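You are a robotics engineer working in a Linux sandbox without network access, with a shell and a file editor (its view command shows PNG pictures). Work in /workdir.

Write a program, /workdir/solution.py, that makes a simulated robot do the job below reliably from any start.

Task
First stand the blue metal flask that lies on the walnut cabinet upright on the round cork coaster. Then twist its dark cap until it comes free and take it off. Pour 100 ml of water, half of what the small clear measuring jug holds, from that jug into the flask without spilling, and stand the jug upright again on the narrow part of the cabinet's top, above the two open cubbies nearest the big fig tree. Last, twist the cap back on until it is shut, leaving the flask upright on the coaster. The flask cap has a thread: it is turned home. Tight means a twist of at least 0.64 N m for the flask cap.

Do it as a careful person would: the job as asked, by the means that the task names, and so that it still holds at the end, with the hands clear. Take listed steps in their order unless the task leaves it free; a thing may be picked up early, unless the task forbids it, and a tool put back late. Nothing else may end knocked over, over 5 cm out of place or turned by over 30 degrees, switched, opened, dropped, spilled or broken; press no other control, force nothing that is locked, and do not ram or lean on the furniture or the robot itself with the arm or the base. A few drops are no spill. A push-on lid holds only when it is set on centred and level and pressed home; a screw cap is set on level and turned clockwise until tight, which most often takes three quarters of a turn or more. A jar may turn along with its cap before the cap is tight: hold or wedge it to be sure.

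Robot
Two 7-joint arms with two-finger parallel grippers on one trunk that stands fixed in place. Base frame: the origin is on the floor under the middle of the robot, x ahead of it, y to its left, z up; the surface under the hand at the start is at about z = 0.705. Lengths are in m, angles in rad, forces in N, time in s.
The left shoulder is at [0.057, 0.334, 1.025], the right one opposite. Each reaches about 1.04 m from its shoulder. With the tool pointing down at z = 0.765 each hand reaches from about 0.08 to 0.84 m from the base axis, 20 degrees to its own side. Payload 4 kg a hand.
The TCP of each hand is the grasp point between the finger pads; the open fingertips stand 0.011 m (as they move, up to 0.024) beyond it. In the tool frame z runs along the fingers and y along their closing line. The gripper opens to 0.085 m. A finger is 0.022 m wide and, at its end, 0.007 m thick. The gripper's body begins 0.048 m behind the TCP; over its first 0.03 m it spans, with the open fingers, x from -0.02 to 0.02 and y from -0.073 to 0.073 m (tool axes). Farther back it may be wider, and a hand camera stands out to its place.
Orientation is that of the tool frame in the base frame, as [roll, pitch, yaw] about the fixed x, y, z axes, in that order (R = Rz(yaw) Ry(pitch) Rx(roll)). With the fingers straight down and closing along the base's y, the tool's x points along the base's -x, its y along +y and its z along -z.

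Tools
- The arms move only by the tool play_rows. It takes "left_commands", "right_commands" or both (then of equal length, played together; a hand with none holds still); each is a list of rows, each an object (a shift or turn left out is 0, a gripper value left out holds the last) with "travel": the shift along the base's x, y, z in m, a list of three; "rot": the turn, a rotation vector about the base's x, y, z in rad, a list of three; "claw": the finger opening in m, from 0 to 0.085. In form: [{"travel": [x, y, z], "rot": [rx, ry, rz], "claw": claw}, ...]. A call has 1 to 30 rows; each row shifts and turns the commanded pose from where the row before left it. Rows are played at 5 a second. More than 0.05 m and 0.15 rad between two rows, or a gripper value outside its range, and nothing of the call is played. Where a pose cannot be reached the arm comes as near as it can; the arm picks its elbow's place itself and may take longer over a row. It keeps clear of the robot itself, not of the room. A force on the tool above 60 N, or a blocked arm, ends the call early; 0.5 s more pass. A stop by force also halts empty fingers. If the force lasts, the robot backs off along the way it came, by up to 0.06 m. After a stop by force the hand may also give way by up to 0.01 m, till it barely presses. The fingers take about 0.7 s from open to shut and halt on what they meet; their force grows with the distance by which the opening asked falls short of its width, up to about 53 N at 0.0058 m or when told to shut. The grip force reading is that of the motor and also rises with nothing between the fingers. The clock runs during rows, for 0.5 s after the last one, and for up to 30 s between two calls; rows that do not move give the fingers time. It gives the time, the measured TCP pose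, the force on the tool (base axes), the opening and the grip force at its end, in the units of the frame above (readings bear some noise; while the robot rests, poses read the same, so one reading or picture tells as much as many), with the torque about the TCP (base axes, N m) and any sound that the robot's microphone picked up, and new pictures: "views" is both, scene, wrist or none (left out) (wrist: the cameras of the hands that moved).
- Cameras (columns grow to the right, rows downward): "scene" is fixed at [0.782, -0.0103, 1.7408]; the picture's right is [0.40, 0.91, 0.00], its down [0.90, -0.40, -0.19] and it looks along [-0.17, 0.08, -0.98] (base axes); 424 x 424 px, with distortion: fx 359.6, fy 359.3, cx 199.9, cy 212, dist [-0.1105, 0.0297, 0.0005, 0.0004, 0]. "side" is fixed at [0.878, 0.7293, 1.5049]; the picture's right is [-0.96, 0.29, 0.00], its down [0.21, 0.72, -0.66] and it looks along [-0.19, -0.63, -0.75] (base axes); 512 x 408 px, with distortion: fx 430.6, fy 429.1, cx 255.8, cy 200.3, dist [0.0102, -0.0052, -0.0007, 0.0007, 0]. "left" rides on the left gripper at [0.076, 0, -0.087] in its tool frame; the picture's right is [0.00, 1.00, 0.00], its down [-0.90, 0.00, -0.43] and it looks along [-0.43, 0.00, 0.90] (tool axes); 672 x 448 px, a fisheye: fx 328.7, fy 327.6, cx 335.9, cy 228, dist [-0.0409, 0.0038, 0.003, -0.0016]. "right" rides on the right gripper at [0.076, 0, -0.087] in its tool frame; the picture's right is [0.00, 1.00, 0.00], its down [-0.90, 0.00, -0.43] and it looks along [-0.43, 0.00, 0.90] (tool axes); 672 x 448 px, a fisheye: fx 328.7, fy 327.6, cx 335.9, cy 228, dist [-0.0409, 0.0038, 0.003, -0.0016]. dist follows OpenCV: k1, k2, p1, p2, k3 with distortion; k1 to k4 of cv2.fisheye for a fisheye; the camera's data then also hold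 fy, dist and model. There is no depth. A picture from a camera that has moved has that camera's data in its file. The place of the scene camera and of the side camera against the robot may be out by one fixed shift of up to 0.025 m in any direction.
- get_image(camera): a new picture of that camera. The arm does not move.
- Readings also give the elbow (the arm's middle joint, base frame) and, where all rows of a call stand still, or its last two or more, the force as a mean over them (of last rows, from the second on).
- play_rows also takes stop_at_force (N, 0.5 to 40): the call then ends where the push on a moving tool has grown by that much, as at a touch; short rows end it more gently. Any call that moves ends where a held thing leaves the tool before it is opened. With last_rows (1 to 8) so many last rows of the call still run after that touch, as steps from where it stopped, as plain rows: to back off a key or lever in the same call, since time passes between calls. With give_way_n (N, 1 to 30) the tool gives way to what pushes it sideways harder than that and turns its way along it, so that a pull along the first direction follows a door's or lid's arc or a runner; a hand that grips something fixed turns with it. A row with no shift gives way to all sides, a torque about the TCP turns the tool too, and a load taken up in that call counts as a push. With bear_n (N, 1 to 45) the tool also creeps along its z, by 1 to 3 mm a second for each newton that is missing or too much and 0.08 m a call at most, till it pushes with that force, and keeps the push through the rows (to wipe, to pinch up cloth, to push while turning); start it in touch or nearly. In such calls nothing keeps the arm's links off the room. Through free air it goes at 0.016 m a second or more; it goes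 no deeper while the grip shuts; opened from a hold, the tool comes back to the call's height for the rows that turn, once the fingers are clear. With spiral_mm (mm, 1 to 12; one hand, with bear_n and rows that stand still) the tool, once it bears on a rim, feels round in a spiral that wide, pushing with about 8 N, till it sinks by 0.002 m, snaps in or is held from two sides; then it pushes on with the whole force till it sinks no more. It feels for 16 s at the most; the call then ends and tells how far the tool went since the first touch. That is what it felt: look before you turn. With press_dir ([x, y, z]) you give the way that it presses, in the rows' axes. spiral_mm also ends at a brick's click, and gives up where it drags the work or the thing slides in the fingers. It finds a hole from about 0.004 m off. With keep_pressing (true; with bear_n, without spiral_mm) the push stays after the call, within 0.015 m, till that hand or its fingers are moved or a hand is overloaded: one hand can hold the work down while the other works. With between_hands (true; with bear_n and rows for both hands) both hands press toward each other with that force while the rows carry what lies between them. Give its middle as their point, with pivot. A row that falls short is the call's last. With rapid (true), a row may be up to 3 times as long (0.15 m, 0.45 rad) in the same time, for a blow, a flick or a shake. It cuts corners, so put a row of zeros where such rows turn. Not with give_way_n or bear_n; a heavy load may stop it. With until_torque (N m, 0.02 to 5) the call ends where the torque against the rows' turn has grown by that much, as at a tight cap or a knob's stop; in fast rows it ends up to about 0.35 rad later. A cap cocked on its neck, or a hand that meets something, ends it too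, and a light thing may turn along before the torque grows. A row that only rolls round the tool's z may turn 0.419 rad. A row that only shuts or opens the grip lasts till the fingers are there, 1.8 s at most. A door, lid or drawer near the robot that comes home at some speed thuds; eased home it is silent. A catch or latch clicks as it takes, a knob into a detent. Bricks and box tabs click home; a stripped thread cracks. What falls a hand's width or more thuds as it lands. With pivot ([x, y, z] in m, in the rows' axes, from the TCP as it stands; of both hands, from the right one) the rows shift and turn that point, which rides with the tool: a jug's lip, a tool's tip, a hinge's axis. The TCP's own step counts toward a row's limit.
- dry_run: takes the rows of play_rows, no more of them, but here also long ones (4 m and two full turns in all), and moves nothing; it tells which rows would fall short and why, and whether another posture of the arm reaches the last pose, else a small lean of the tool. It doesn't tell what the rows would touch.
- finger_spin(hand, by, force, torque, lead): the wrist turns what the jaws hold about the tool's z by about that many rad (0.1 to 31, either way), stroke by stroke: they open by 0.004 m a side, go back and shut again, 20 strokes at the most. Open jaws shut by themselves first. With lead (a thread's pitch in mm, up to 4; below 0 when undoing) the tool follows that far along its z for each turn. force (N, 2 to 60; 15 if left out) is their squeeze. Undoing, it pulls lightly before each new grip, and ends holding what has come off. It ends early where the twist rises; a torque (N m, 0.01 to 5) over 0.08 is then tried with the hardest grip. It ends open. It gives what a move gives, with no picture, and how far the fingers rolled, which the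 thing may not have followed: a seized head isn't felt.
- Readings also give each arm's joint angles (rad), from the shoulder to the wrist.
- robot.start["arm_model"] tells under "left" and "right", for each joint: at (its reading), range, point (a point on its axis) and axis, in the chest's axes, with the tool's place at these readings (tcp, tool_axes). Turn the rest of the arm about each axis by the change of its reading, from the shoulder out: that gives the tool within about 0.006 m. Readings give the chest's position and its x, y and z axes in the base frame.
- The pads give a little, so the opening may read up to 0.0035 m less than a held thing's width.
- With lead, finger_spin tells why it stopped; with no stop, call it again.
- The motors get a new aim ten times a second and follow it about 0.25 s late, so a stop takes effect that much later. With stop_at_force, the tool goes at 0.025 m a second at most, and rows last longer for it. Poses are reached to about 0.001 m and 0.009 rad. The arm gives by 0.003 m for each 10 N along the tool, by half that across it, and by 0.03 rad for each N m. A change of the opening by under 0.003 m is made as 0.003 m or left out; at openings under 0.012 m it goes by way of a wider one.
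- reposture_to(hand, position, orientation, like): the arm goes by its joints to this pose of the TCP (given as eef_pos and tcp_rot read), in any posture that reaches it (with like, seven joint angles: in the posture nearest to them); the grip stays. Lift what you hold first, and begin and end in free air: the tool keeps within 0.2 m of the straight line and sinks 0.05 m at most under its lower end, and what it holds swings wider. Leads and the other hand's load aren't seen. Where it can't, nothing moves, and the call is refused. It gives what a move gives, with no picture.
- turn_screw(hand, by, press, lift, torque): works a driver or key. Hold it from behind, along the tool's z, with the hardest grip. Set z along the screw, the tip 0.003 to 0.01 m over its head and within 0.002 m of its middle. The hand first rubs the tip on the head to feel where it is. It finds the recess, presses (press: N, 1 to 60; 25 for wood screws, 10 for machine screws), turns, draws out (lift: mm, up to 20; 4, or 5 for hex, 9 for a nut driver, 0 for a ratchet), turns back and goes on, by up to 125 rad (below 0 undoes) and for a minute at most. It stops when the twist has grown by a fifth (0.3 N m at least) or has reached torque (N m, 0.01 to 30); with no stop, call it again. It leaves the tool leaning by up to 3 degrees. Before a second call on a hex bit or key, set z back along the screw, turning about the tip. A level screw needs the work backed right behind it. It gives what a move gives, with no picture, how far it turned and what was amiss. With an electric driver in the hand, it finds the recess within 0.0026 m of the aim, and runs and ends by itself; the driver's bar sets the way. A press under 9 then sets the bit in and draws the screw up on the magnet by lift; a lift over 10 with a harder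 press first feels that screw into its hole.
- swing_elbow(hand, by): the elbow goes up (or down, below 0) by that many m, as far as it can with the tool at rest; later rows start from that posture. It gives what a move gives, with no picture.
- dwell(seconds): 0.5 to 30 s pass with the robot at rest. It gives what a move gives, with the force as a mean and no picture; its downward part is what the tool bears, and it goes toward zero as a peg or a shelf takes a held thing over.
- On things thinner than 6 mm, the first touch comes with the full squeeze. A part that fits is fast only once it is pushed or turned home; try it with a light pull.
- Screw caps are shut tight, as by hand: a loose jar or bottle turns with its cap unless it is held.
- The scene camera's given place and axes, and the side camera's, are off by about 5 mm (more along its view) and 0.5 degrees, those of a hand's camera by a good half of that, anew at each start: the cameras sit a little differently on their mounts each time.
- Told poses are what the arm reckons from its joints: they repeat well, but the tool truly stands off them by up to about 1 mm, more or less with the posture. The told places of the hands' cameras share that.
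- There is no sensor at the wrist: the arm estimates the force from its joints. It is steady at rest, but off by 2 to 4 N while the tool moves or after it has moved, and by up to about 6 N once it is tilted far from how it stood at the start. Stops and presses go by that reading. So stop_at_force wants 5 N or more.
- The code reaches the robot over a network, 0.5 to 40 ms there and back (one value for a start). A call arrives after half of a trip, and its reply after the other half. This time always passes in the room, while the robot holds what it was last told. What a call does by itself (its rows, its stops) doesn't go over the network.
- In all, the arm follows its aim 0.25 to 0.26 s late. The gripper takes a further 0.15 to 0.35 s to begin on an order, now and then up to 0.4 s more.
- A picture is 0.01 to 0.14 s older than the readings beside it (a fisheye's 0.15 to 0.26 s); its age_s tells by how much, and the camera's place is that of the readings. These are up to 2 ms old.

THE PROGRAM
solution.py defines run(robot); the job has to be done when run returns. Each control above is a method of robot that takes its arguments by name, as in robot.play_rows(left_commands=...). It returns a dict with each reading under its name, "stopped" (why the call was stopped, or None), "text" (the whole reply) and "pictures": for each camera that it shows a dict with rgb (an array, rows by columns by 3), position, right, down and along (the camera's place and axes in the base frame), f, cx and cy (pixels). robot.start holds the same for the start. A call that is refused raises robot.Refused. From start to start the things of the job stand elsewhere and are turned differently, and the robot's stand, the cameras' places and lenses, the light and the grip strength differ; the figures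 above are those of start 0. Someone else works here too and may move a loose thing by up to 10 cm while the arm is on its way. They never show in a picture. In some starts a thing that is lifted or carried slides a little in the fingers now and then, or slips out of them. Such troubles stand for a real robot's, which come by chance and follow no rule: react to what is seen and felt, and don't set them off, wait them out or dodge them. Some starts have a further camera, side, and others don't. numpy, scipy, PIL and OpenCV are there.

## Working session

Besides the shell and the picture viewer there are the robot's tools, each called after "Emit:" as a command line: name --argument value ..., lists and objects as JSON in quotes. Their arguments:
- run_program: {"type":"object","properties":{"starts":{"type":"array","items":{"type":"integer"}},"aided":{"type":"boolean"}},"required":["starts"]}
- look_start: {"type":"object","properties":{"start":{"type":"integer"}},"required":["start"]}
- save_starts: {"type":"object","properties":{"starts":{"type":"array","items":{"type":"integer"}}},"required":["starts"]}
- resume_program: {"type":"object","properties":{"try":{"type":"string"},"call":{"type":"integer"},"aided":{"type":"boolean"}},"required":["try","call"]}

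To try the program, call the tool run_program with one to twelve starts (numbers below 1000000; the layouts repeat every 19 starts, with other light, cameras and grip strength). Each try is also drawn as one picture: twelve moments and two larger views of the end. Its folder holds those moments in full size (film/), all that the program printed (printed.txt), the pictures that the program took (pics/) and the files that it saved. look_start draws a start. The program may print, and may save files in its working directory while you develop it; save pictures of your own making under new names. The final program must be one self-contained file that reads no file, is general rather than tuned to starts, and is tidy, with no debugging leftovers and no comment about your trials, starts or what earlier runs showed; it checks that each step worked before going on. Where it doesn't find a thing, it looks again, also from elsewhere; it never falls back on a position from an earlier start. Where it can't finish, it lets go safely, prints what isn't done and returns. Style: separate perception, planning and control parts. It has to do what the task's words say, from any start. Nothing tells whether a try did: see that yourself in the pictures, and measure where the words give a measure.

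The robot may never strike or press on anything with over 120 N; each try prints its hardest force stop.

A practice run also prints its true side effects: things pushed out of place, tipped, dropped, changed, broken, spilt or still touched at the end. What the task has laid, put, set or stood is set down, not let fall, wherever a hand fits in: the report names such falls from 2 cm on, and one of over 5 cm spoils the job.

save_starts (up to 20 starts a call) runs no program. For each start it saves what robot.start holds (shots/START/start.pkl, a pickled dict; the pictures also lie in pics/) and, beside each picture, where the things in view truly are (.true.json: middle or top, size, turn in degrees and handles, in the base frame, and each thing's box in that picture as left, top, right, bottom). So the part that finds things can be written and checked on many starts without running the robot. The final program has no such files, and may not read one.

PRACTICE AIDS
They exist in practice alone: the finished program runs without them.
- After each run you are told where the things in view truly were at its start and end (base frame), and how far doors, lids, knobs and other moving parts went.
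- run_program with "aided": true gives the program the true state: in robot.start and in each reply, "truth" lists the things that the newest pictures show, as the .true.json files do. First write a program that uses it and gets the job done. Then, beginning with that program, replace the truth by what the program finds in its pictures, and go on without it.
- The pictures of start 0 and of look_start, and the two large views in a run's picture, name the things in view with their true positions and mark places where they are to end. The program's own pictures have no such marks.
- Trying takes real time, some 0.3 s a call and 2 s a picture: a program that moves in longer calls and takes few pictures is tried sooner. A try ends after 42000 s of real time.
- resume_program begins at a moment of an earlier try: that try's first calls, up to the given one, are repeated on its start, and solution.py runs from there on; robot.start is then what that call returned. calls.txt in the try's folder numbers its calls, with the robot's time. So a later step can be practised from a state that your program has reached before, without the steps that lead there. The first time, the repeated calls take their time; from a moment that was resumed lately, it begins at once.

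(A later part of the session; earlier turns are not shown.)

```bash
cd /workdir; cat src/45_crew.py src/40_control.py
```

```text
# ----------------------------------------------------------------------------------------------
# Control: both arms with their eyes
# ----------------------------------------------------------------------------------------------

class Crew:
    """Moving about, looking for things, taking them and setting them down."""

    def __init__(self, robot):
        self.arms = {}
        self.arms.update({hand: Arm(robot, hand, self.arms) for hand in HANDS})
        self.eyes, self.world = Eyes(robot, self.arms), None

    def partner(self, arm):
        return self.arms[other(arm.hand)]

    def nearest(self, point):
        return sorted(self.arms.values(), key=lambda arm: span(arm.chain.shoulder, point))

    def planner(self, arm, past_partner=False):
        """Plans leave out the other arm, which makes way, unless it is at work or they are to go past it."""
        partner = self.partner(arm)
        if not past_partner and not partner.engaged:
            return Planner(arm.chain, self.world)
        bodies = arm_bodies(partner.chain, partner.q, partner.opening, partner.grip if self.hangs(partner) else None)
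        return Planner(arm.chain, self.world, bodies)

    def hangs(self, arm):
        """Whether the hand holds something that nothing else bears."""
        thing = arm.grip and arm.grip.thing
        return bool(thing) and getattr(self.world, thing) is None and not (thing == "cap" and self.world.capped)

    def ablest(self, routes, favoured=None):
        """The arm that does best on the routes that routes(planner) offers; None if neither can go any."""
        plans = {arm: best(routes(Planner(arm.chain, self.world))) for arm in self.arms.values()}
        able = [arm for arm in plans if plans[arm]]
        return max(able, key=lambda arm: plans[arm].score + 0.5 * (arm is favoured), default=None)

    # Moving about

    def make_way(self, arm, route):
        """Sends the other arm aside if this arm's route comes near it; False if it finds no way."""
        partner = self.partner(arm)
        swept = arm_bodies(arm.chain, route.postures[::3], FULL_OPEN, route.legs[-1].load)
        own = arm_bodies(partner.chain, partner.q, partner.opening)
        gaps = np.linalg.norm(own[:, None, :3] - swept[:, :3], axis=2) - own[:, 3:] - swept[:, 3]
        return bool(partner.engaged) or gaps.min() > 0.06 or self.stand_by(partner, swept)

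    def travel(self, arm, routes, make_way=True):
        """Goes to the start of the first of these routes to which there is a way; None if there is none."""
        for route in routes:
            if make_way and not self.make_way(arm, route):
                continue
            way = self.planner(arm, True).transit(arm.q, arm.aim, route, arm.opening, arm.grip)
            if way:
                (out, postures, back), pace = way, LEVEL if arm.grip else FREE
                arm.move(out, pace)
                with contextlib.suppress(Refusal):
                    if postures:
                        arm.reposture(postures, back[0])
                        arm.move(back, pace)
                    return route
        return None

    def travel_to(self, arm, routes, what):
        route = self.travel(arm, routes)
        if route is None:
            raise Trouble(f"the {arm.hand} hand finds no way to {what}")
        return route

    def onward(self, arm, routes, what, enough=6, suits=lambda route: True):
        """The best of these routes from the posture that the arm is in, if possible one that suits."""
        routes = best_routes(arm.chain, routes, arm.q, enough=enough)
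        for route in itertools.chain(filter(suits, routes), routes):
            if self.make_way(arm, route):
                return route
        raise Trouble(f"the {arm.hand} hand finds no way to {what}")

    def look_at(self, arm, target, distances, dips, outward=0.0, keep_off=None):
        planner = self.planner(arm, True)
        if keep_off is not None:
            planner.bodies = np.concatenate([planner.bodies, keep_off + [0, 0, 0, 0.05]])
        looks = itertools.chain(*(planner.looks(target, d, dips, outward, arm.opening) for d in distances))
        return self.travel(arm, best_routes(arm.chain, looks, near=arm.q, enough=10), False) is not None

    def stand_by(self, arm, keep_off=None):
        """Takes a hand out of the way, to where its camera sees the coaster and what stands on it."""
        distances = max(0.5, span(self.world.seat, arm.chain.shoulder) - 0.5) + np.array([0, 0.12, 0.25, 0.4])
        return any(self.look_at(arm, self.world.seat, distances, (48, 38, 58, 28), rad(outward), keep_off)
                   for outward in (45, 70, 20))

    # Looking

    def sees(self, camera, thing, anywhere=False):
        """Looks for a thing with one camera. From afar, only a clear change of its place is taken over."""
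        found, known = self.eyes.locate(thing, self.world, camera, anywhere), getattr(self.world, thing)
        if found is None:
            return False
        doubt = 0.025 if camera == "scene" else 0.012 * (self.eyes.distance(camera, found) > 0.48)
        if known is None or not doubt or differs(found, known, doubt, 14 * doubt):
            setattr(self.world, thing, found)
        return True

    def glance(self):
        """Checks from above that what was left on the top is still in its place."""
        for thing in ("flask", "jug", "cap"):
            if getattr(self.world, thing) is not None:
                self.sees("scene", thing)
        if self.world.flask is None or span(self.world.flask[:3, 3], self.world.seat) > 0.03:
            self.sees("scene", "coaster")

    def find(self, thing, *arms):
        """Looks for a thing from where these hands and the scene camera are, and then from elsewhere."""
        if not any(self.sees(camera, thing) for camera in (*(arm.hand for arm in arms), "scene")):
            self.search(thing)

    def look_closely(self, thing):
        """Measures a thing, and the coaster with it, from close by."""
        middle = apply(getattr(self.world, thing), (0.02 if thing == "cap" else 0.09) * UP)
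        for arm in self.nearest(middle):
            if self.look_at(arm, middle, (0.30, 0.38, 0.46), (65, 55, 45)):
                self.find(thing, arm)
                self.sees(arm.hand, "coaster")
                return

    def search(self, thing):
        """Goes round with a free hand's camera: to where the thing was last seen, then over the whole top."""
        known, cabinet = getattr(self.world, thing), self.world.cabinet
        targets = [cabinet.point(*spot) for spot in ((0, -0.2), (0, 0.12), (-0.3, -0.45))]
        for target in targets if known is None else [known[:3, 3], *targets]:
            for arm in self.nearest(target):
                if not arm.engaged and self.look_at(arm, target + 0.05 * UP, (0.42, 0.55, 0.7), (60, 45, 35)):
                    if self.sees(arm.hand, thing, True) or self.sees("scene", thing, True):
                        return
        raise Trouble(f"the {thing} is not to be seen")

    def gauge(self):
        """The water (ml) in the standing jug, once two low looks through its wall agree on it; else None."""
        readings = []
        for outward in rad([0, 30, -30, 50]):
            middle = apply(self.world.jug, 0.04 * UP)
            arms = self.nearest(middle)
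            arm = next((arm for arm in arms if self.look_at(arm, middle, (0.23, 0.29), (24, 19), outward)), None)
            seen = arm and self.sees(arm.hand, "jug") and self.eyes.gauge(self.world, arm.hand)
            if seen:
                earlier = min(readings, key=lambda reading: abs(reading - seen), default=np.inf)
                if abs(earlier - seen) < 6:
                    return (earlier + seen) / 2
                readings.append(seen)
        return None

    def track(self, arm):
        """Measures how the held thing sits in the fingers."""
        seen = self.eyes.track(arm.grip.thing, self.world, arm, HANDS if arm.grip.thing == "jug" else [arm.hand])
        if seen is not None:
            arm.grip = arm.grip.slid_to(inverse(seen) @ arm.pose)

    # Taking and setting down

    def take(self, arm, thing, plan):
        """Goes to a thing, looks whether it is still there, and grips it; plan() offers the routes."""
        for attempt in range(5):
            route, planned = self.travel_to(arm, plan(), f"the {thing}"), getattr(self.world, thing)
            arm.claw(route.grip.opening)
            if not self.sees(arm.hand, thing) and attempt < 2:
                self.search(thing)
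                continue
            place = getattr(self.world, thing)
            if differs(planned, place, 0.015, rad(10)):
                self.glance()
                continue
            arm.enter(route.grip, place @ inverse(planned) @ route.legs[0].keys[-1])
            if arm.close():
                setattr(self.world, thing, None)
                arm.taken_from = arm.held
                return route
            arm.let_go()
        raise Trouble(f"the {thing} could not be gripped")

    def lift(self, arm):
        """Raises the held thing off the top, a little away from the wall, and sees how it hangs."""
        if arm.held[2, 3] < TOP_Z + 0.02:
            arm.move([shifted(arm.aim, 0.03 * UP - 0.005 * self.world.cabinet.back)], NEAR)
        self.track(arm)

    def turn_over(self, arm, routes, pace):
        """Swings the held thing through the air until it hangs over its goal; gives that goal."""
        route = self.onward(arm, routes, f"turn the {arm.grip.thing} over")
        arm.move([key for leg in route.legs[:2] for key in leg.keys[1:]], pace)
        return route.goal

    def set_down(self, arm, goal):
        """Lowers the held thing, which hangs over its goal, until it is borne there; the hand keeps hold.

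        A stop higher up than expected is believed only when it comes again on a new try.
        """
        thing = arm.grip.thing
        self.track(arm)
        for leeway in (0.008, 0.04, 0.04):
            arm.move([shifted(goal @ arm.grip.tool, 0.035 * UP)], NEAR)
            arm.lower(shifted(goal @ arm.grip.tool, -0.002 * UP), 10)
            self.track(arm)
            if abs(lean(arm.held) - lean(goal)) < rad(4) and arm.held[2, 3] < goal[2, 3] + leeway:
                setattr(self.world, thing, settled(thing, arm.held, self.world))
                return
        raise Trouble(f"the {thing} does not come to stand")

    def carry(self, arm, goals, what, leave=True, **choice):
        """Takes the held thing to one of these goals and stands it there."""
        self.lift(arm)
        route = self.onward(arm, self.planner(arm).puts(arm.grip, arm.held, goals, leave), what, **choice)
        arm.move(route.legs[0].keys[1:-1], LEVEL)
        self.set_down(arm, route.goal)
        if leave:
            arm.let_go()

    def unload(self, arm):
        """Frees a hand; what hangs in it is stood where it came from, or else on a free spot."""
        if self.hangs(arm) and arm.held[2, 3] < TOP_Z + 0.25:
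            with contextlib.suppress(Trouble):
                arm.move([shifted(arm.aim, 0.04 * UP)], NEAR)
        if self.hangs(arm):
            thing = arm.grip.thing
            spots = sorted(self.planner(arm).free_spots(thing, 0.07), key=lambda spot: span(spot, arm.pose[:3, 3]))
            sources = [] if arm.taken_from is None else [arm.taken_from]
            self.carry(arm, sources + spots[:30], f"a place for the {thing}")
        elif arm.engaged:
            arm.let_go()
# ----------------------------------------------------------------------------------------------
# Control: moving the arms and checking that they got there
# ----------------------------------------------------------------------------------------------

class Trouble(Exception):
    """A step did not work."""


class Refusal(Trouble):
    """The robot would not make a move; nothing has moved."""


# Paces: the largest shift (m) and turn (rad) of one row.
FREE, LOADED, LEVEL, NEAR = (0.045, 0.14), (0.03, 0.12), (0.02, 0.08), (0.012, 0.06)
CREEP, POURING = (0.003, 0.03), (0.005, 0.011)


def paced(keys, pace):
    """Poses for rows through the keys, easing in and out of each bend."""
    poses, run = [], [keys[0]]
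    for A, B, C in zip(keys, keys[1:], [*keys[2:], None]):
        run.append(B)
        if C is None or np.linalg.norm(B[:3, 3] - A[:3, 3] - (C[:3, 3] - B[:3, 3])) > 0.005:
            ends = np.cumsum([0] + [max(np.divide(gap(*pair), pace)) + 1e-9 for pair in zip(run, run[1:])])
            if ends[-1] > 0.02:
                weights = np.minimum(1, 0.4 * (1 + np.arange(int(np.ceil(ends[-1] + 1.6)))))
                weights = np.minimum(weights, weights[::-1])
                for s in np.cumsum(weights) / weights.sum() * ends[-1]:
                    i = min(np.searchsorted(ends, s), len(ends) - 1) - 1
                    poses.extend(between(run[i], run[i + 1], [(s - ends[i]) / (ends[i + 1] - ends[i])]))
            run = [B]
    return poses


class Arm:
    """One arm: its readings, the pose it was last told, and what it holds.

    engaged is the grip by which the fingers stand about a thing; grip is set only while they hold it.
    """

    def __init__(self, robot, hand, arms):
        self.robot, self.hand, self.arms = robot, hand, arms
        self.chain, self.calls = Chain(robot.start, hand), 0
        self.read(robot.start)
        self.aim, self.grip, self.engaged, self.taken_from = self.pose, None, None, None

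    def read(self, reply):
        def reading(name):
            return np.array(reply[f"{self.hand}_{name}"], float)
        self.pose = pose(reading("eef_pos"), Rotation.from_euler("xyz", reading("tcp_rot")).as_matrix())
        self.q, self.opening = reading("joint angles"), float(reading("opening"))

    def call(self, control, **arguments):
        """Tells why the robot stopped, if it did; both arms then aim at where they are."""
        try:
            reply = getattr(self.robot, control)(**arguments)
        except self.robot.Refused as refusal:
            raise Refusal(f"the {self.hand} arm refused {control}: {refusal}") from refusal
        self.calls += 1
        for arm in self.arms.values():
            arm.read(reply)
            if reply["stopped"]:
                arm.aim = arm.pose
        return reply["stopped"]

    @property
    def held(self):
        """Pose of the held thing."""
        return self.pose @ inverse(self.grip.tool)

    def misses(self, grip):
        """Whether the fingers have shut further than the thing would let them."""
        return self.opening < 0.6 * grip.width - 0.002

    def play(self, poses, **options):
        """One row to each pose; tells why the robot stopped, if it did."""
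        poses = densify([self.aim, *poses], 0.049, 0.148)[1:]
        for k in range(0, len(poses), 30):
            part = [self.aim, *poses[k:k + 30]]
            rows = [{"travel": (B[:3, 3] - A[:3, 3]).tolist(), "rot": rotation_between(A, B).tolist()}
                    for A, B in zip(part, part[1:])]
            stopped = self.call("play_rows", **{self.hand + "_commands": rows}, **options)
            self.aim = self.pose if stopped else part[-1]
            if self.grip and self.misses(self.grip):
                thing, self.grip = self.grip.thing, None
                raise Trouble(f"the {thing} slipped out of the {self.hand} hand")
            if stopped:
                return stopped
        return None

    def go(self, keys, pace, **options):
        return self.play(paced([self.aim, *keys], pace), **options)

    def check_arrival(self, distance, angle):
        if differs(self.pose, self.aim, distance, angle):
            self.go([self.pose], NEAR)
            self.aim = self.pose
            raise Trouble(f"the {self.hand} hand did not get where it should")

    def move(self, keys, pace):
        """Goes through the keys and makes sure of the last."""
        stopped = self.go(keys, pace)
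        if stopped:
            raise Trouble(f"the {self.hand} hand was {stopped}")
        self.check_arrival(0.015, 0.08)
        if differs(self.pose, keys[-1], 0.0018, 0.02):
            self.aim = self.pose
            self.go(keys[-1:], NEAR)

    def lower(self, T, force):
        """Creeps down to T unless something bears the hand up first; a stop counts once it is felt twice."""
        stop = np.inf
        while self.go([T], CREEP, stop_at_force=force) and stop - self.pose[2, 3] > 0.003:
            stop = self.pose[2, 3]
            if stop - T[2, 3] < 0.006:
                break

    def feel_for_hole(self):
        """Presses down lightly and circles until the held thing sinks."""
        self.play([self.aim] * 3, bear_n=10, spiral_mm=6, press_dir=(-UP).tolist())
        self.aim = self.pose

    def reposture(self, stops, goal):
        """Goes by the joints through these postures, in pieces short enough to keep to the checked path."""
        ahead = [q for a, b in zip(stops, stops[1:]) for q in np.linspace(a, b, 2 + int(np.abs(b - a).max() / 1.6))[1:]]
        while ahead:
            T = self.chain.forward(ahead[0][None])[0][0] if len(ahead) > 1 else goal
            try:
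                stopped = self.call("reposture_to", hand=self.hand, position=T[:3, 3].tolist(), like=ahead[0].tolist(),
                                    orientation=roll_pitch_yaw(T))
            except Refusal:
                if np.abs(ahead[0] - self.q).max() < 0.4:
                    raise
                ahead.insert(0, (ahead[0] + self.q) / 2)
                continue
            self.aim = self.pose if stopped else T
            if stopped:
                raise Trouble(f"the {self.hand} arm was {stopped}")
            ahead.pop(0)

    def claw(self, opening):
        if abs(opening - self.opening) > 0.002:
            self.call("play_rows", **{self.hand + "_commands": [{"claw": opening}]})

    def enter(self, grip, T):
        """Brings the open fingers about a thing."""
        self.engaged = grip
        self.move([grip.before(T), T], NEAR)

    def close(self):
        """Shuts the fingers; True if they hold something of the right width."""
        self.claw(0.0)
        holds = self.opening < self.engaged.width + 0.007 and not self.misses(self.engaged)
        self.grip = self.engaged if holds else None
        return holds

    def release(self):
        self.grip = None
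        self.claw(self.engaged.opening)

    def let_go(self):
        """Opens the fingers and draws them back."""
        self.release()
        grip, self.engaged = self.engaged, None
        self.move([grip.before(self.aim)], NEAR)

    def wait(self, seconds):
        self.call("dwell", seconds=seconds)

    def swing(self, foot, yaws, rise, step, **options):
        """Turns the hand about the axis of a flask with its foot here, from one yaw to another, rising on the way."""
        count = max(2, int(np.ceil(abs(yaws[1] - yaws[0]) / step)))
        tool = (self.grip or self.engaged).tool
        poses = [cap_seat(standing(foot + f * rise * UP, yaws[0] + f * (yaws[1] - yaws[0]))) @ tool
                 for f in np.arange(1, count + 1) / count]
        stopped = self.play(poses, **options)
        self.check_arrival(0.015, 0.25)
        return stopped
```

```bash
cd /workdir; cat src/30_plan.py src/00_head.py
```

```text
# ----------------------------------------------------------------------------------------------
# Planning: kinematics, clearance and the choice of postures
# ----------------------------------------------------------------------------------------------

class Chain:
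    """Kinematics of one arm, on stacks of postures."""

    SWIVELS = rad([0, -25, 25, -50, 50, -75, 75])
    EASY_NM, LIFTS_NM, BEARS_NM = 32.0, 34.3, 35.7

    def __init__(self, start, hand):
        model = start["arm_model"][hand]
        axes, origin = np.array(start["chest axes"], float).T, np.array(start["chest position"], float)
        self.at = np.array(model["at"])
        self.low, self.high = np.array(model["range"]).T
        self.points = np.array(model["point"]) @ axes.T + origin
        self.axes = unit(np.array(model["axis"]) @ axes.T)
        tool_axes = Rotation.from_matrix(axes @ np.array(model["tool_axes"]).T).as_matrix()
        self.tool = pose(axes @ np.array(model["tcp"]) + origin, tool_axes)
        self.cross = np.array([np.cross(np.eye(3), a) for a in self.axes])
        tool, points, straight = (x[0] for x in self.forward(np.zeros((1, 7))))
        self.straight_tool, self.signs = tool[:3, :3], np.sign(straight[::2, 2])
        self.shoulder = np.array([*points[0, :2], points[1, 2]])
        self.inward = -np.sign(self.shoulder[1])
        self.upper, self.fore, self.wrist = np.diff([*points[1::2, 2], tool[2, 3]])

    def forward(self, q):
        """Tool poses, and a point on and the direction of each joint's axis."""
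        angles, n = q - self.at, len(q)
        R, t = np.tile(np.eye(3), (n, 1, 1)), np.zeros((n, 3))
        points, axes = np.empty((n, 7, 3)), np.empty((n, 7, 3))
        for i, K in enumerate(self.cross):
            points[:, i], axes[:, i] = R @ self.points[i] + t, R @ self.axes[i]
            a = angles[:, i, None, None]
            R = R @ (np.eye(3) + np.sin(a) * K + (1 - np.cos(a)) * (K @ K))
            t = points[:, i] - R @ self.points[i]
        T = np.tile(np.eye(4), (n, 1, 1))
        T[:, :3, :3], T[:, :3, 3] = R, t
        return T @ self.tool, points, axes

    def solve(self, q, goals, rounds=3):
        """Least joint motion toward the goals, as the robot makes it; also the miss and the joints' places."""
        for k in range(rounds + 1):
            T, points, axes = self.forward(q)
            E = goals[..., :3, :3] @ np.swapaxes(T[:, :3, :3], 1, 2)
            spin = 0.5 * np.stack([E[:, 2, 1] - E[:, 1, 2], E[:, 0, 2] - E[:, 2, 0], E[:, 1, 0] - E[:, 0, 1]], 1)
            error = np.concatenate([goals[..., :3, 3] - T[:, :3, 3], 0.3 * spin], 1)
            if k == rounds:
                return q, np.linalg.norm(error, axis=1) + (np.trace(E, axis1=1, axis2=2) < 1), points
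            Jt = np.concatenate([np.cross(axes, T[:, None, :3, 3] - points), 0.3 * axes], 2)
            step = (Jt @ np.linalg.solve(np.swapaxes(Jt, 1, 2) @ Jt + 2e-5 * np.eye(6), error[..., None]))[..., 0]
            step *= np.minimum(1, 0.4 / np.maximum(np.abs(step).max(1, keepdims=True), 1e-9))
            q = np.clip(q + step, self.low, self.high)

    def stretch(self, T):
        """Distance from the shoulder to the wrist."""
        return np.linalg.norm(T[..., :3, 3] - self.wrist * T[..., :3, 2] - self.shoulder, axis=-1)

    def postures(self, T):
        """Postures that reach a pose: several places of the elbow, with either set of the wrist."""
        line = T[:3, 3] - self.wrist * T[:3, 2] - self.shoulder
        length = np.clip(np.linalg.norm(line), 0.15, self.upper + self.fore - 1e-3)
        line = unit(line)
        side = unit(np.cross(UP, line))
        along = (self.upper ** 2 - self.fore ** 2 + length ** 2) / (2 * length)
        found = []
        for swivel in self.SWIVELS:
            out = np.cos(swivel) * np.cross(line, side) + np.sin(swivel) * side
            elbow = along * line + np.sqrt(self.upper ** 2 - along ** 2) * out
            a1, q2 = bearing(elbow), np.arccos(elbow[2] / self.upper)
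            R = turn(z=a1) @ turn(y=q2)
            fore = R.T @ unit(length * line - elbow)
            a3, q4 = bearing(fore), np.arccos(np.clip(fore[2], -1, 1))
            M = (R @ turn(z=a3) @ turn(y=q4)).T @ T[:3, :3] @ self.straight_tool.T
            for flip in (1, -1):
                a5, a7 = bearing(flip * M[:2, 2]), np.arctan2(flip * M[2, 1], -flip * M[2, 0])
                q1, q3, q5, q7 = self.signs * [a1, a3, a5, a7]
                found.append([q1, q2, q3, q4, q5, flip * np.arccos(np.clip(M[2, 2], -1, 1)), q7])
        q, miss, _ = self.solve(np.clip(found, self.low, self.high), T, 5)
        return q[miss < 1e-3]

    def crossing(self, joints):
        """How far the elbow stands out toward the other arm."""
        side = unit(np.cross(UP, joints[:, 5] - self.shoulder))
        return self.inward * ((joints[:, 3] - self.shoulder) * side).sum(1) - 0.05

    def strain(self, q, joints, tools, load):
        """Torque (N m) of the arm's and the load's weight about the joint that lifts the upper arm."""
        elbow, wrist, hand = (p - joints[:, 1] for p in (joints[:, 3], joints[:, 5], tools[..., :3, 3]))
        weighted = 19.42 * elbow + 30.29 * wrist + 3.45 * tools[..., :3, 2] + (load.weight if load else 0) * hand
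        return (weighted * ring(1, 0, self.signs[0] * q[:, 0])).sum(1)

    def slack(self, q):
        """Angle left to the nearest joint stop."""
        return np.minimum(q - self.low, self.high - q).min(-1)


def balls(centres, radius):
    centres = np.atleast_2d(np.asarray(centres, float))
    return np.column_stack([centres, np.broadcast_to(radius, len(centres))])


def moved_balls(T, shape):
    return balls(apply(T, shape[:, :3]), shape[:, 3])


def hand_shape(opening):
    """Balls that cover the hand, in the tool frame."""
    y, out = opening / 2, 0.013 * (1 - (opening / FULL_OPEN) ** 2)
    paired = [(0, y + 0.004, out + 0.003, 0.012), (0, y + 0.010, out - 0.025, 0.016),
              (0, 0.7 * y + 0.027, -0.050, 0.019), (0, 0.3 * y + 0.035, -0.085, 0.019), (0.050, 0.024, -0.153, 0.029)]
    single = [(0, 0, -0.075, 0.026), (0, 0, -0.125, 0.040), (0, 0, -0.165, 0.040), (0, 0, -0.21, 0.040),
              (0, 0, -0.26, 0.042), (0.079, 0, -0.100, 0.023), (-0.042, 0, -0.105, 0.025)]
    return np.array(single + [(x, s * y, z, r) for x, y, z, r in paired for s in (1, -1)])


def arm_balls(joints):
    """Centres and radii of balls along the upper arm and the forearm."""
    shoulder, elbow, wrist = (joints[..., i, None, :] for i in (1, 3, 5))
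    f, g = np.linspace(0.2, 1, 6)[:, None], np.linspace(0.2, 1, 5)[:, None]
    centres = np.concatenate([shoulder + f * (elbow - shoulder), elbow + g * (wrist - elbow)], -2)
    return centres, np.array([0.055] * 5 + [0.068] + [0.05] * 4 + [0.06])


def arm_bodies(chain, postures, opening, load=None):
    """Balls that cover a whole arm with its hand and load, in one posture or in several."""
    tools, joints, _ = chain.forward(np.atleast_2d(postures))
    riding = hand_shape(opening) if load is None else np.concatenate([hand_shape(opening), load.balls])
    return np.concatenate([*(balls(*arm_balls(j)) for j in joints), *(moved_balls(T, riding) for T in tools)])


SHAPES = {
    "flask": balls([(0, 0, z) for z in np.linspace(0.02, FLASK_H - 0.02, 7)], 0.039),
    "cap": balls(np.concatenate([ring(0.02, z, around(6)) for z in (0.012, CAP_H - 0.012)]), 0.016),
    "jug": balls(np.concatenate([ring(jug_radius(z) - 0.010, z, around(12)) for z in np.linspace(0.011, 0.137, 6)]
                                + [[(HANDLE_X, 0, z) for z in (0.04, 0.065, 0.09, 0.115)]]
                                + [[(-0.078, 0, 0.127), (0.060, 0, 0.136)]]), 0.012),
}
WEIGHTS = {"flask": 4.0, "cap": 0.4, "jug": 4.0}


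def posts_of(world):
    """What stands or lies on the top, as upright posts: x, y, radius and the height of the upper end."""
    posts = list(world.cabinet.clutter)
    if world.flask is not None and lies(world.flask):
        posts += [(*apply(world.flask, (0, 0, z))[:2], 0.036, TOP_Z + 2 * FLASK_R) for z in np.linspace(0.02, 0.2, 7)]
    elif world.flask is not None:
        x, y, z = world.flask[:3, 3]
        posts += [(x, y, FLASK_R, z + (FLASK_H if world.capped else SHOULDER_H)), (x, y, NECK_R, z + MOUTH_H)]
    if world.cap is not None:
        x, y, z = middle_of("cap", world.cap)
        posts += [(x, y, FLASK_R + 0.006 * lies(world.cap), 2 * z - TOP_Z)]
    if world.jug is not None:
        parts = [(0.0, JUG_RIM_R, JUG_H), (0.045, 0.027, JUG_H), (-0.07, 0.013, 0.137), (-0.089, 0.014, 0.137)]
        posts += [(*apply(world.jug, (x, 0, 0))[:2], r, TOP_Z + h) for x, r, h in parts]
    return np.array(posts)


class Room:
    """What a moving arm has to stay clear of: the wall, the top, the things on it and the other arm."""

    def __init__(self, world, bodies=None):
        self.cabinet, self.posts, self.bodies = world.cabinet, posts_of(world), bodies
        self.wall = world.cabinet.HALF_DEPTH

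    def clearance(self, centres, radii, above_top=True):
        """Least gap of each set of balls (..., n, 3). Only before the narrow top may they sink below its level."""
        back, left, up = np.moveaxis(apply(inverse(self.cabinet.frame), centres), -1, 0)
        free = self.wall - back
        if above_top:
            before = np.min([-Cabinet.HALF_DEPTH - back, Cabinet.HALF_LENGTH - np.abs(left), up + 0.2], 0)
            free = np.minimum(free, off_corner(before, centres[..., 2] - TOP_Z + 0.008))
        x, y, radius, top = self.posts.T
        out = np.hypot(centres[..., :1] - x, centres[..., 1:2] - y) - radius
        free = np.minimum(free, off_corner(out, centres[..., 2:] - top).min(-1))
        if self.bodies is not None:
            c = self.bodies[:, :3]
            squares = (centres ** 2).sum(-1)[..., None] - 2 * centres @ c.T + (c ** 2).sum(-1)
            free = np.minimum(free, (np.sqrt(np.maximum(squares, 0)) - self.bodies[:, 3]).min(-1))
        return (free - radii).min(-1)

    def arm_clearance(self, joints):
        return self.clearance(*arm_balls(joints)) - 0.015


class Leg:
    """A stretch of tool poses, with the grip on what is carried along and the room they move in.

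    The hand and the load may have rooms of their own, which leave out what they are meant to come close to.
    An escape may begin closer to things than a route otherwise may, as long as it comes no closer.
    """

    least_bend = 0.0

    def __init__(self, keys, room, opening, load=None, hand_room=None, load_room=None, aloft=True, escape=False):
        self.keys, self.opening, self.load, self.aloft, self.escape = list(keys), opening, load, aloft, escape
        self.room, self.hand_room, self.load_room = room, hand_room or room, load_room or room

    def reversed(self):
        back = copy.copy(self)
        back.keys = self.keys[::-1]
        return back

    def tool_clearance(self, poses):
        parts = [(hand_shape(self.opening), self.hand_room, True)]
        parts += [(self.load.balls, self.load_room, self.aloft)] if self.load else []
        gaps = [room.clearance(apply(poses, shape[:, :3]), shape[:, 3], aloft) for shape, room, aloft in parts]
        return min(g.min() + self.escape * np.clip(0.013 - g[0], 0, 0.015) for g in gaps)


class Route:
    """Legs that one arm goes through without a change of posture, and how well it can."""

    MIN_GAP, GOOD_GAP, MIN_SLACK, GOOD_SLACK = 0.010, 0.04, 0.08, 0.3

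    def __init__(self, legs, cost=0.0, **details):
        self.legs, self.cost = legs, cost
        self.__dict__.update(details)
        self.postures = self.score = self.away = None

    @property
    def start(self):
        return self.legs[0].keys[0]

    def after(self, leg, **details):
        self.legs = [leg, *self.legs]
        self.__dict__.update(details)
        return self

    def reversed(self):
        back = copy.copy(self)
        back.legs, back.postures = [leg.reversed() for leg in self.legs[::-1]], self.postures[::-1]
        return back

    def rate(self, chain, starts=None, near=None):
        """Picks the best first posture, out of the given ones or of all; False if none gets through."""
        spare = chain.upper + chain.fore - max(chain.stretch(np.array(leg.keys)).max() for leg in self.legs)
        if spare < 0.003:
            return False
        tool_gap, paths = self.GOOD_GAP, []
        for leg in self.legs:
            paths.append(densify(leg.keys, 0.035, 0.16))
            tool_gap = min(tool_gap, leg.tool_clearance(paths[-1]))
            if tool_gap < self.MIN_GAP:
                return False
        q = chain.postures(self.start) if starts is None else np.atleast_2d(starts)
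        if not len(q):
            return False
        trace, gaps, fits = [q], [self.legs[0].room.arm_clearance(chain.forward(q)[1])], np.ones(len(q), bool)
        begun, crossing, worst = starts is not None, np.zeros(len(q)), np.zeros(len(q))
        for leg, path in zip(self.legs, paths):
            for T in path:
                q, miss, joints = chain.solve(q, T)
                strain, lifting = chain.strain(q, joints, T, leg.load), trace[-1][:, 1] - q[:, 1] > 0.005
                fits &= (miss < 1.5e-3) & (np.abs(q - trace[-1]).max(1) < 0.6) & (np.abs(q[:, 5]) >= leg.least_bend)
                fits &= strain < np.where(lifting, chain.LIFTS_NM, chain.BEARS_NM) + 0.4 * begun
                if not fits.any():
                    return False
                crossing, worst = np.maximum(crossing, chain.crossing(joints)), np.maximum(worst, strain)
                trace.append(q)
                gaps.append(leg.room.arm_clearance(joints))
        trace, gaps = np.array(trace), np.array(gaps)
        slacks, jumps, bend = chain.slack(trace), np.abs(np.diff(trace, axis=0)).max(2), np.abs(trace[..., 5]).min(0)
        fits &= gaps.min(0) > np.minimum(self.MIN_GAP, gaps[0] - 0.003 if begun else 1)
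        fits &= slacks.min(0) > np.minimum(self.MIN_SLACK, slacks[0] - 0.01 if begun else 1)
        if not fits.any():
            return False
        score = ((tool_gap + np.minimum(gaps.min(0), self.GOOD_GAP)) / self.GOOD_GAP + min(spare / 0.03, 1)
                 + np.minimum(slacks.min(0) / self.GOOD_SLACK, 1) - np.maximum(0.4 - bend, 0) - 3 * crossing
                 - 0.05 * (jumps + 5 * np.maximum(jumps - 0.3, 0)).sum(0) - 0.3 * np.maximum(worst - chain.EASY_NM, 0))
        away = np.zeros(len(q)) if near is None else 0.08 * np.abs(trace[0] - near).sum(1)
        k = np.argmax(np.where(fits, score - away, -np.inf))
        self.postures, self.score, self.away = trace[:, k], score[k] - self.cost, away[k]
        return True


def best_routes(chain, routes, starts=None, near=None, enough=6):
    """The first few routes that can be gone, best first; the routes come in order of preference."""
    good = list(itertools.islice((r for r in routes if r.rate(chain, starts, near)), enough))
    return sorted(good, key=lambda route: route.away - route.score)


def ranked(routes, count=6):
    """The first few of these rated routes, best first."""
    return sorted(itertools.islice(routes, count), key=lambda route: -route.score)


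def best(routes, count=6):
    return next(iter(ranked(routes, count)), None)
"""Stand the flask on the coaster, open it, pour 100 ml from the jug into it, put the jug away, shut the flask.

Parts: measures and geometry, perception, planning, control, and the job itself.
"""
import contextlib
import copy
import itertools

import cv2
import numpy as np
from scipy import ndimage
from scipy.spatial.transform import Rotation
```

```bash
cd /workdir; cat src/10_geometry.py
```

```text
# ----------------------------------------------------------------------------------------------
# Measures of the things (m) and geometry
# ----------------------------------------------------------------------------------------------

HANDS = ("left", "right")
UP = np.array([0.0, 0.0, 1.0])
TOP_Z = 0.705
FULL_OPEN = 0.085

COASTER_R, COASTER_H = 0.050, 0.006
FLASK_R, FLASK_H = 0.033, 0.2215
SHOULDER_H, MOUTH_H, NECK_R, BORE_R = 0.1795, 0.2022, 0.0272, 0.0233
CAP_H, CAP_BORE_R = 0.041, 0.0285
LENGTHS = {"flask": FLASK_H, "cap": CAP_H, "jug": 0.0, "coaster": 0.0}

# Jug frame: origin in the middle of its foot, x toward the spout, z up.
JUG_H, JUG_FLOOR, JUG_FOOT_R, JUG_RIM_R = 0.145, 0.0038, 0.0497, 0.0583
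JUG_FLARE = (JUG_RIM_R - JUG_FOOT_R) / JUG_H
JUG_LIP = np.array([0.072, 0.0, JUG_H])
SPILL_X, HANDLE_X, HANDLE_SLANT = 0.061, -0.095, 0.036

rad = np.radians
POUR_READY, POUR_STEEPEST = rad(55), rad(82)

# The hand's camera in the tool frame.
CAMERA_AT, CAMERA_DIP = np.array([0.0763, 0.0, -0.0866]), rad(25.5)
CAMERA_ALONG = np.array([-np.sin(CAMERA_DIP), 0.0, np.cos(CAMERA_DIP)])
CAMERA_MOUNT = np.vstack([np.column_stack([(0, 1, 0), np.cross(CAMERA_ALONG, (0, 1, 0)), CAMERA_ALONG, CAMERA_AT]),
                          (0, 0, 0, 1)])


def other(hand):
    return HANDS[1 - HANDS.index(hand)]


def unit(v):
    return np.asarray(v, float) / np.linalg.norm(v, axis=-1, keepdims=True)


def level(yaw):
    """Horizontal unit vector with this bearing."""
    return np.array([np.cos(yaw), np.sin(yaw), 0.0])


def bearing(v):
    return float(np.arctan2(v[1], v[0]))


def wrap(angle):
    return (angle + np.pi) % (2 * np.pi) - np.pi


def turn(x=0.0, y=0.0, z=0.0):
    return Rotation.from_rotvec([x, y, z]).as_matrix()


def pose(p=(0.0, 0.0, 0.0), R=np.eye(3)):
    T = np.eye(4)
    T[:3, :3], T[:3, 3] = R, p
    return T


def inverse(T):
    return pose(-T[:3, :3].T @ T[:3, 3], T[:3, :3].T)


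def apply(T, points):
    """Points (n, 3) or one point under one pose or a stack of poses."""
    points = np.asarray(points, float)
    moved = points @ np.swapaxes(T[..., :3, :3], -1, -2)
    return moved + (T[..., :3, 3] if points.ndim == 1 else T[..., None, :3, 3])


def shifted(T, shift):
    return pose(T[:3, 3] + shift, T[:3, :3])


def backed(T, distance):
    """A tool pose drawn back along its fingers."""
    return shifted(T, -distance * T[:3, 2])


def facing(yaw, pitch, roll=0.0):
    """Tool axes with the fingers at this bearing and dip; without roll the camera is on top."""
    return turn(z=yaw) @ turn(y=pitch) @ np.array([[0.0, 0, 1], [0, -1, 0], [1, 0, 0]]) @ turn(z=roll)


def roll_pitch_yaw(T):
    yaw = bearing(T[:3, 0])
    rest = turn(z=-yaw) @ T[:3, :3]
    return [bearing((rest[1, 1], -rest[1, 2])), bearing((rest[0, 0], -rest[2, 0])), yaw]


def rotation_between(A, B):
    return Rotation.from_matrix(B[:3, :3] @ A[:3, :3].T).as_rotvec()


def gap(A, B):
    """Distance and angle between two poses."""
    return np.linalg.norm(B[:3, 3] - A[:3, 3]), np.linalg.norm(rotation_between(A, B))


def differs(A, B, distance, angle):
    return max(np.divide(gap(A, B), (distance, angle))) > 1


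def between(A, B, parts):
    parts = np.asarray(parts, float)[:, None]
    out = np.tile(np.eye(4), (len(parts), 1, 1))
    out[:, :3, :3] = Rotation.from_rotvec(parts * rotation_between(A, B)).as_matrix() @ A[:3, :3]
    out[:, :3, 3] = A[:3, 3] + parts * (B[:3, 3] - A[:3, 3])
    return out


def densify(keys, step, swing):
    """Poses through the keys, the first included, no further apart than step and swing."""
    out = [keys[0][None]]
    for A, B in zip(keys, keys[1:]):
        distance, angle = gap(A, B)
        n = max(1, int(np.ceil(max(distance / step, angle / swing))))
        out.append(between(A, B, np.arange(1, n + 1) / n))
    return np.concatenate(out)


def sweep(A, B, long_way=False):
    """Keys from A to B on which the fingers swing the short way while the tool rolls about them."""
    axis = np.cross(A[:3, 2], B[:3, 2])
    swing = axis / max(np.linalg.norm(axis), 1e-9) * np.arctan2(np.linalg.norm(axis), A[:3, 2] @ B[:3, 2])
    roll = bearing((turn(*swing) @ A[:3, :3]).T @ B[:3, 0])
    roll -= long_way * np.copysign(2 * np.pi, roll)
    return [pose(A[:3, 3] + f * (B[:3, 3] - A[:3, 3]), turn(*f * swing) @ A[:3, :3] @ turn(z=f * roll))
            for f in np.linspace(0, 1, 7)]


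def standing(foot, yaw=0.0):
    return pose(foot, turn(z=yaw))


def at_height(T, z):
    return shifted(T, (z - T[2, 3]) * UP)


def lean(T):
    return float(np.arccos(np.clip(T[2, 2], -1, 1)))


def stands(T):
    return lean(T) < rad(45)


def lies(T):
    return rad(45) <= lean(T) < rad(135)


def middle_of(thing, place):
    return apply(place, LENGTHS[thing] / 2 * UP)


def turned_over(cap):
    return cap @ pose(CAP_H * UP, turn(x=np.pi))


def ring(radius, z, angles):
    angles = np.asarray(angles, float)
    return np.stack([radius * np.cos(angles), radius * np.sin(angles), z + 0 * angles], -1)


def around(n):
    return np.arange(n) * 2 * np.pi / n


def fractions(n):
    return (np.arange(n) + 0.5) / n


def span(a, b):
    """Distance between two points as seen from above."""
    return np.linalg.norm((a - b)[..., :2], axis=-1)


def off_corner(a, b):
    """Distance from a square corner, given those from its two faces."""
    return np.where((a > 0) & (b > 0), np.hypot(a, b), np.maximum(a, b))


def jug_radius(z):
    return JUG_FOOT_R + JUG_FLARE * z


def inner_radius(z):
    return jug_radius(z) - 0.0019


def volume_to(height):
    """Water (ml) in the upright jug when it stands this high."""
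    low, high = inner_radius(JUG_FLOOR), inner_radius(height)
    return 1e6 * np.pi * (height - JUG_FLOOR) * (low ** 2 + low * high + high ** 2) / 3


def volume_kept(tilt):
    """The most water (ml) that the jug keeps at this tilt: what lies below the level of its spout."""
    z = JUG_FLOOR + (JUG_H - JUG_FLOOR) * fractions(200)
    shore = np.clip((SPILL_X - (JUG_H - z) / np.tan(tilt)) / inner_radius(z), -1, 1)
    sections = inner_radius(z) ** 2 * (np.arccos(shore) - shore * np.sqrt(1 - shore ** 2))
    return 1e6 * sections.mean() * (JUG_H - JUG_FLOOR)


def height_of(volume):
    heights = np.linspace(JUG_FLOOR, JUG_H, 50)
    return float(np.interp(volume, volume_to(heights), heights))


def tilt_keeping(volume):
    tilts = np.linspace(POUR_STEEPEST, POUR_READY, 50)
    return float(np.interp(volume, [volume_kept(tilt) for tilt in tilts], tilts))


class Cabinet:
    """The L-shaped top: origin in the middle of its narrow part, back toward the wall, left along the wall."""

    HALF_DEPTH, HALF_LENGTH, WING_DEPTH, WING_USED = 0.188, 0.331, 0.79, 0.52

    def __init__(self, frame):
        self.frame, self.origin, self.back, self.left = frame, frame[:3, 3], frame[:3, 0], frame[:3, 1]
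        plant, cloth = self.point(-0.03, -0.88), self.point(0.01, -0.60)
        # Posts to keep off: the corner with the plant, the cloth before it, and the robot's own mast.
        self.clutter = np.array([(*plant[:2], 0.23, TOP_Z + 0.5), (*cloth[:2], 0.11, TOP_Z + 0.055),
                                 (-0.03, 0.0, 0.07, 2.0)])

    def point(self, back, left):
        return self.origin + np.multiply.outer(back, self.back) + np.multiply.outer(left, self.left)

    def margin(self, points, narrow_only=False):
        """How far points lie inside the outline of the top's part that is in use."""
        u, v = (points - self.origin) @ self.back, (points - self.origin) @ self.left
        end = self.HALF_LENGTH + (0 if narrow_only else self.WING_USED)
        strip = np.minimum(self.HALF_DEPTH - np.abs(u), np.minimum(self.HALF_LENGTH - v, v + end))
        if narrow_only:
            return strip
        wing = np.min([self.HALF_DEPTH - u, u - self.HALF_DEPTH + self.WING_DEPTH, -self.HALF_LENGTH - v, v + end], 0)
        return np.maximum(strip, wing)

    def spots(self, margin, narrow_only=False, step=0.05):
        grid = self.point(*np.meshgrid(np.arange(-0.6, 0.2, step), np.arange(-0.85, 0.35, step))).reshape(-1, 3)
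        return grid[self.margin(grid, narrow_only) >= margin]


class World:
    """Where the things are. A thing that is in a hand, or left out of a plan, is None."""

    def __init__(self, cabinet):
        self.cabinet = cabinet
        self.coaster = self.flask = self.cap = self.jug = None
        self.capped = True

    @property
    def seat(self):
        """The middle of the coaster's upper face."""
        return self.coaster[:3, 3]

    def but(self, **changes):
        changed = copy.copy(self)
        changed.__dict__.update(changes)
        return changed
```

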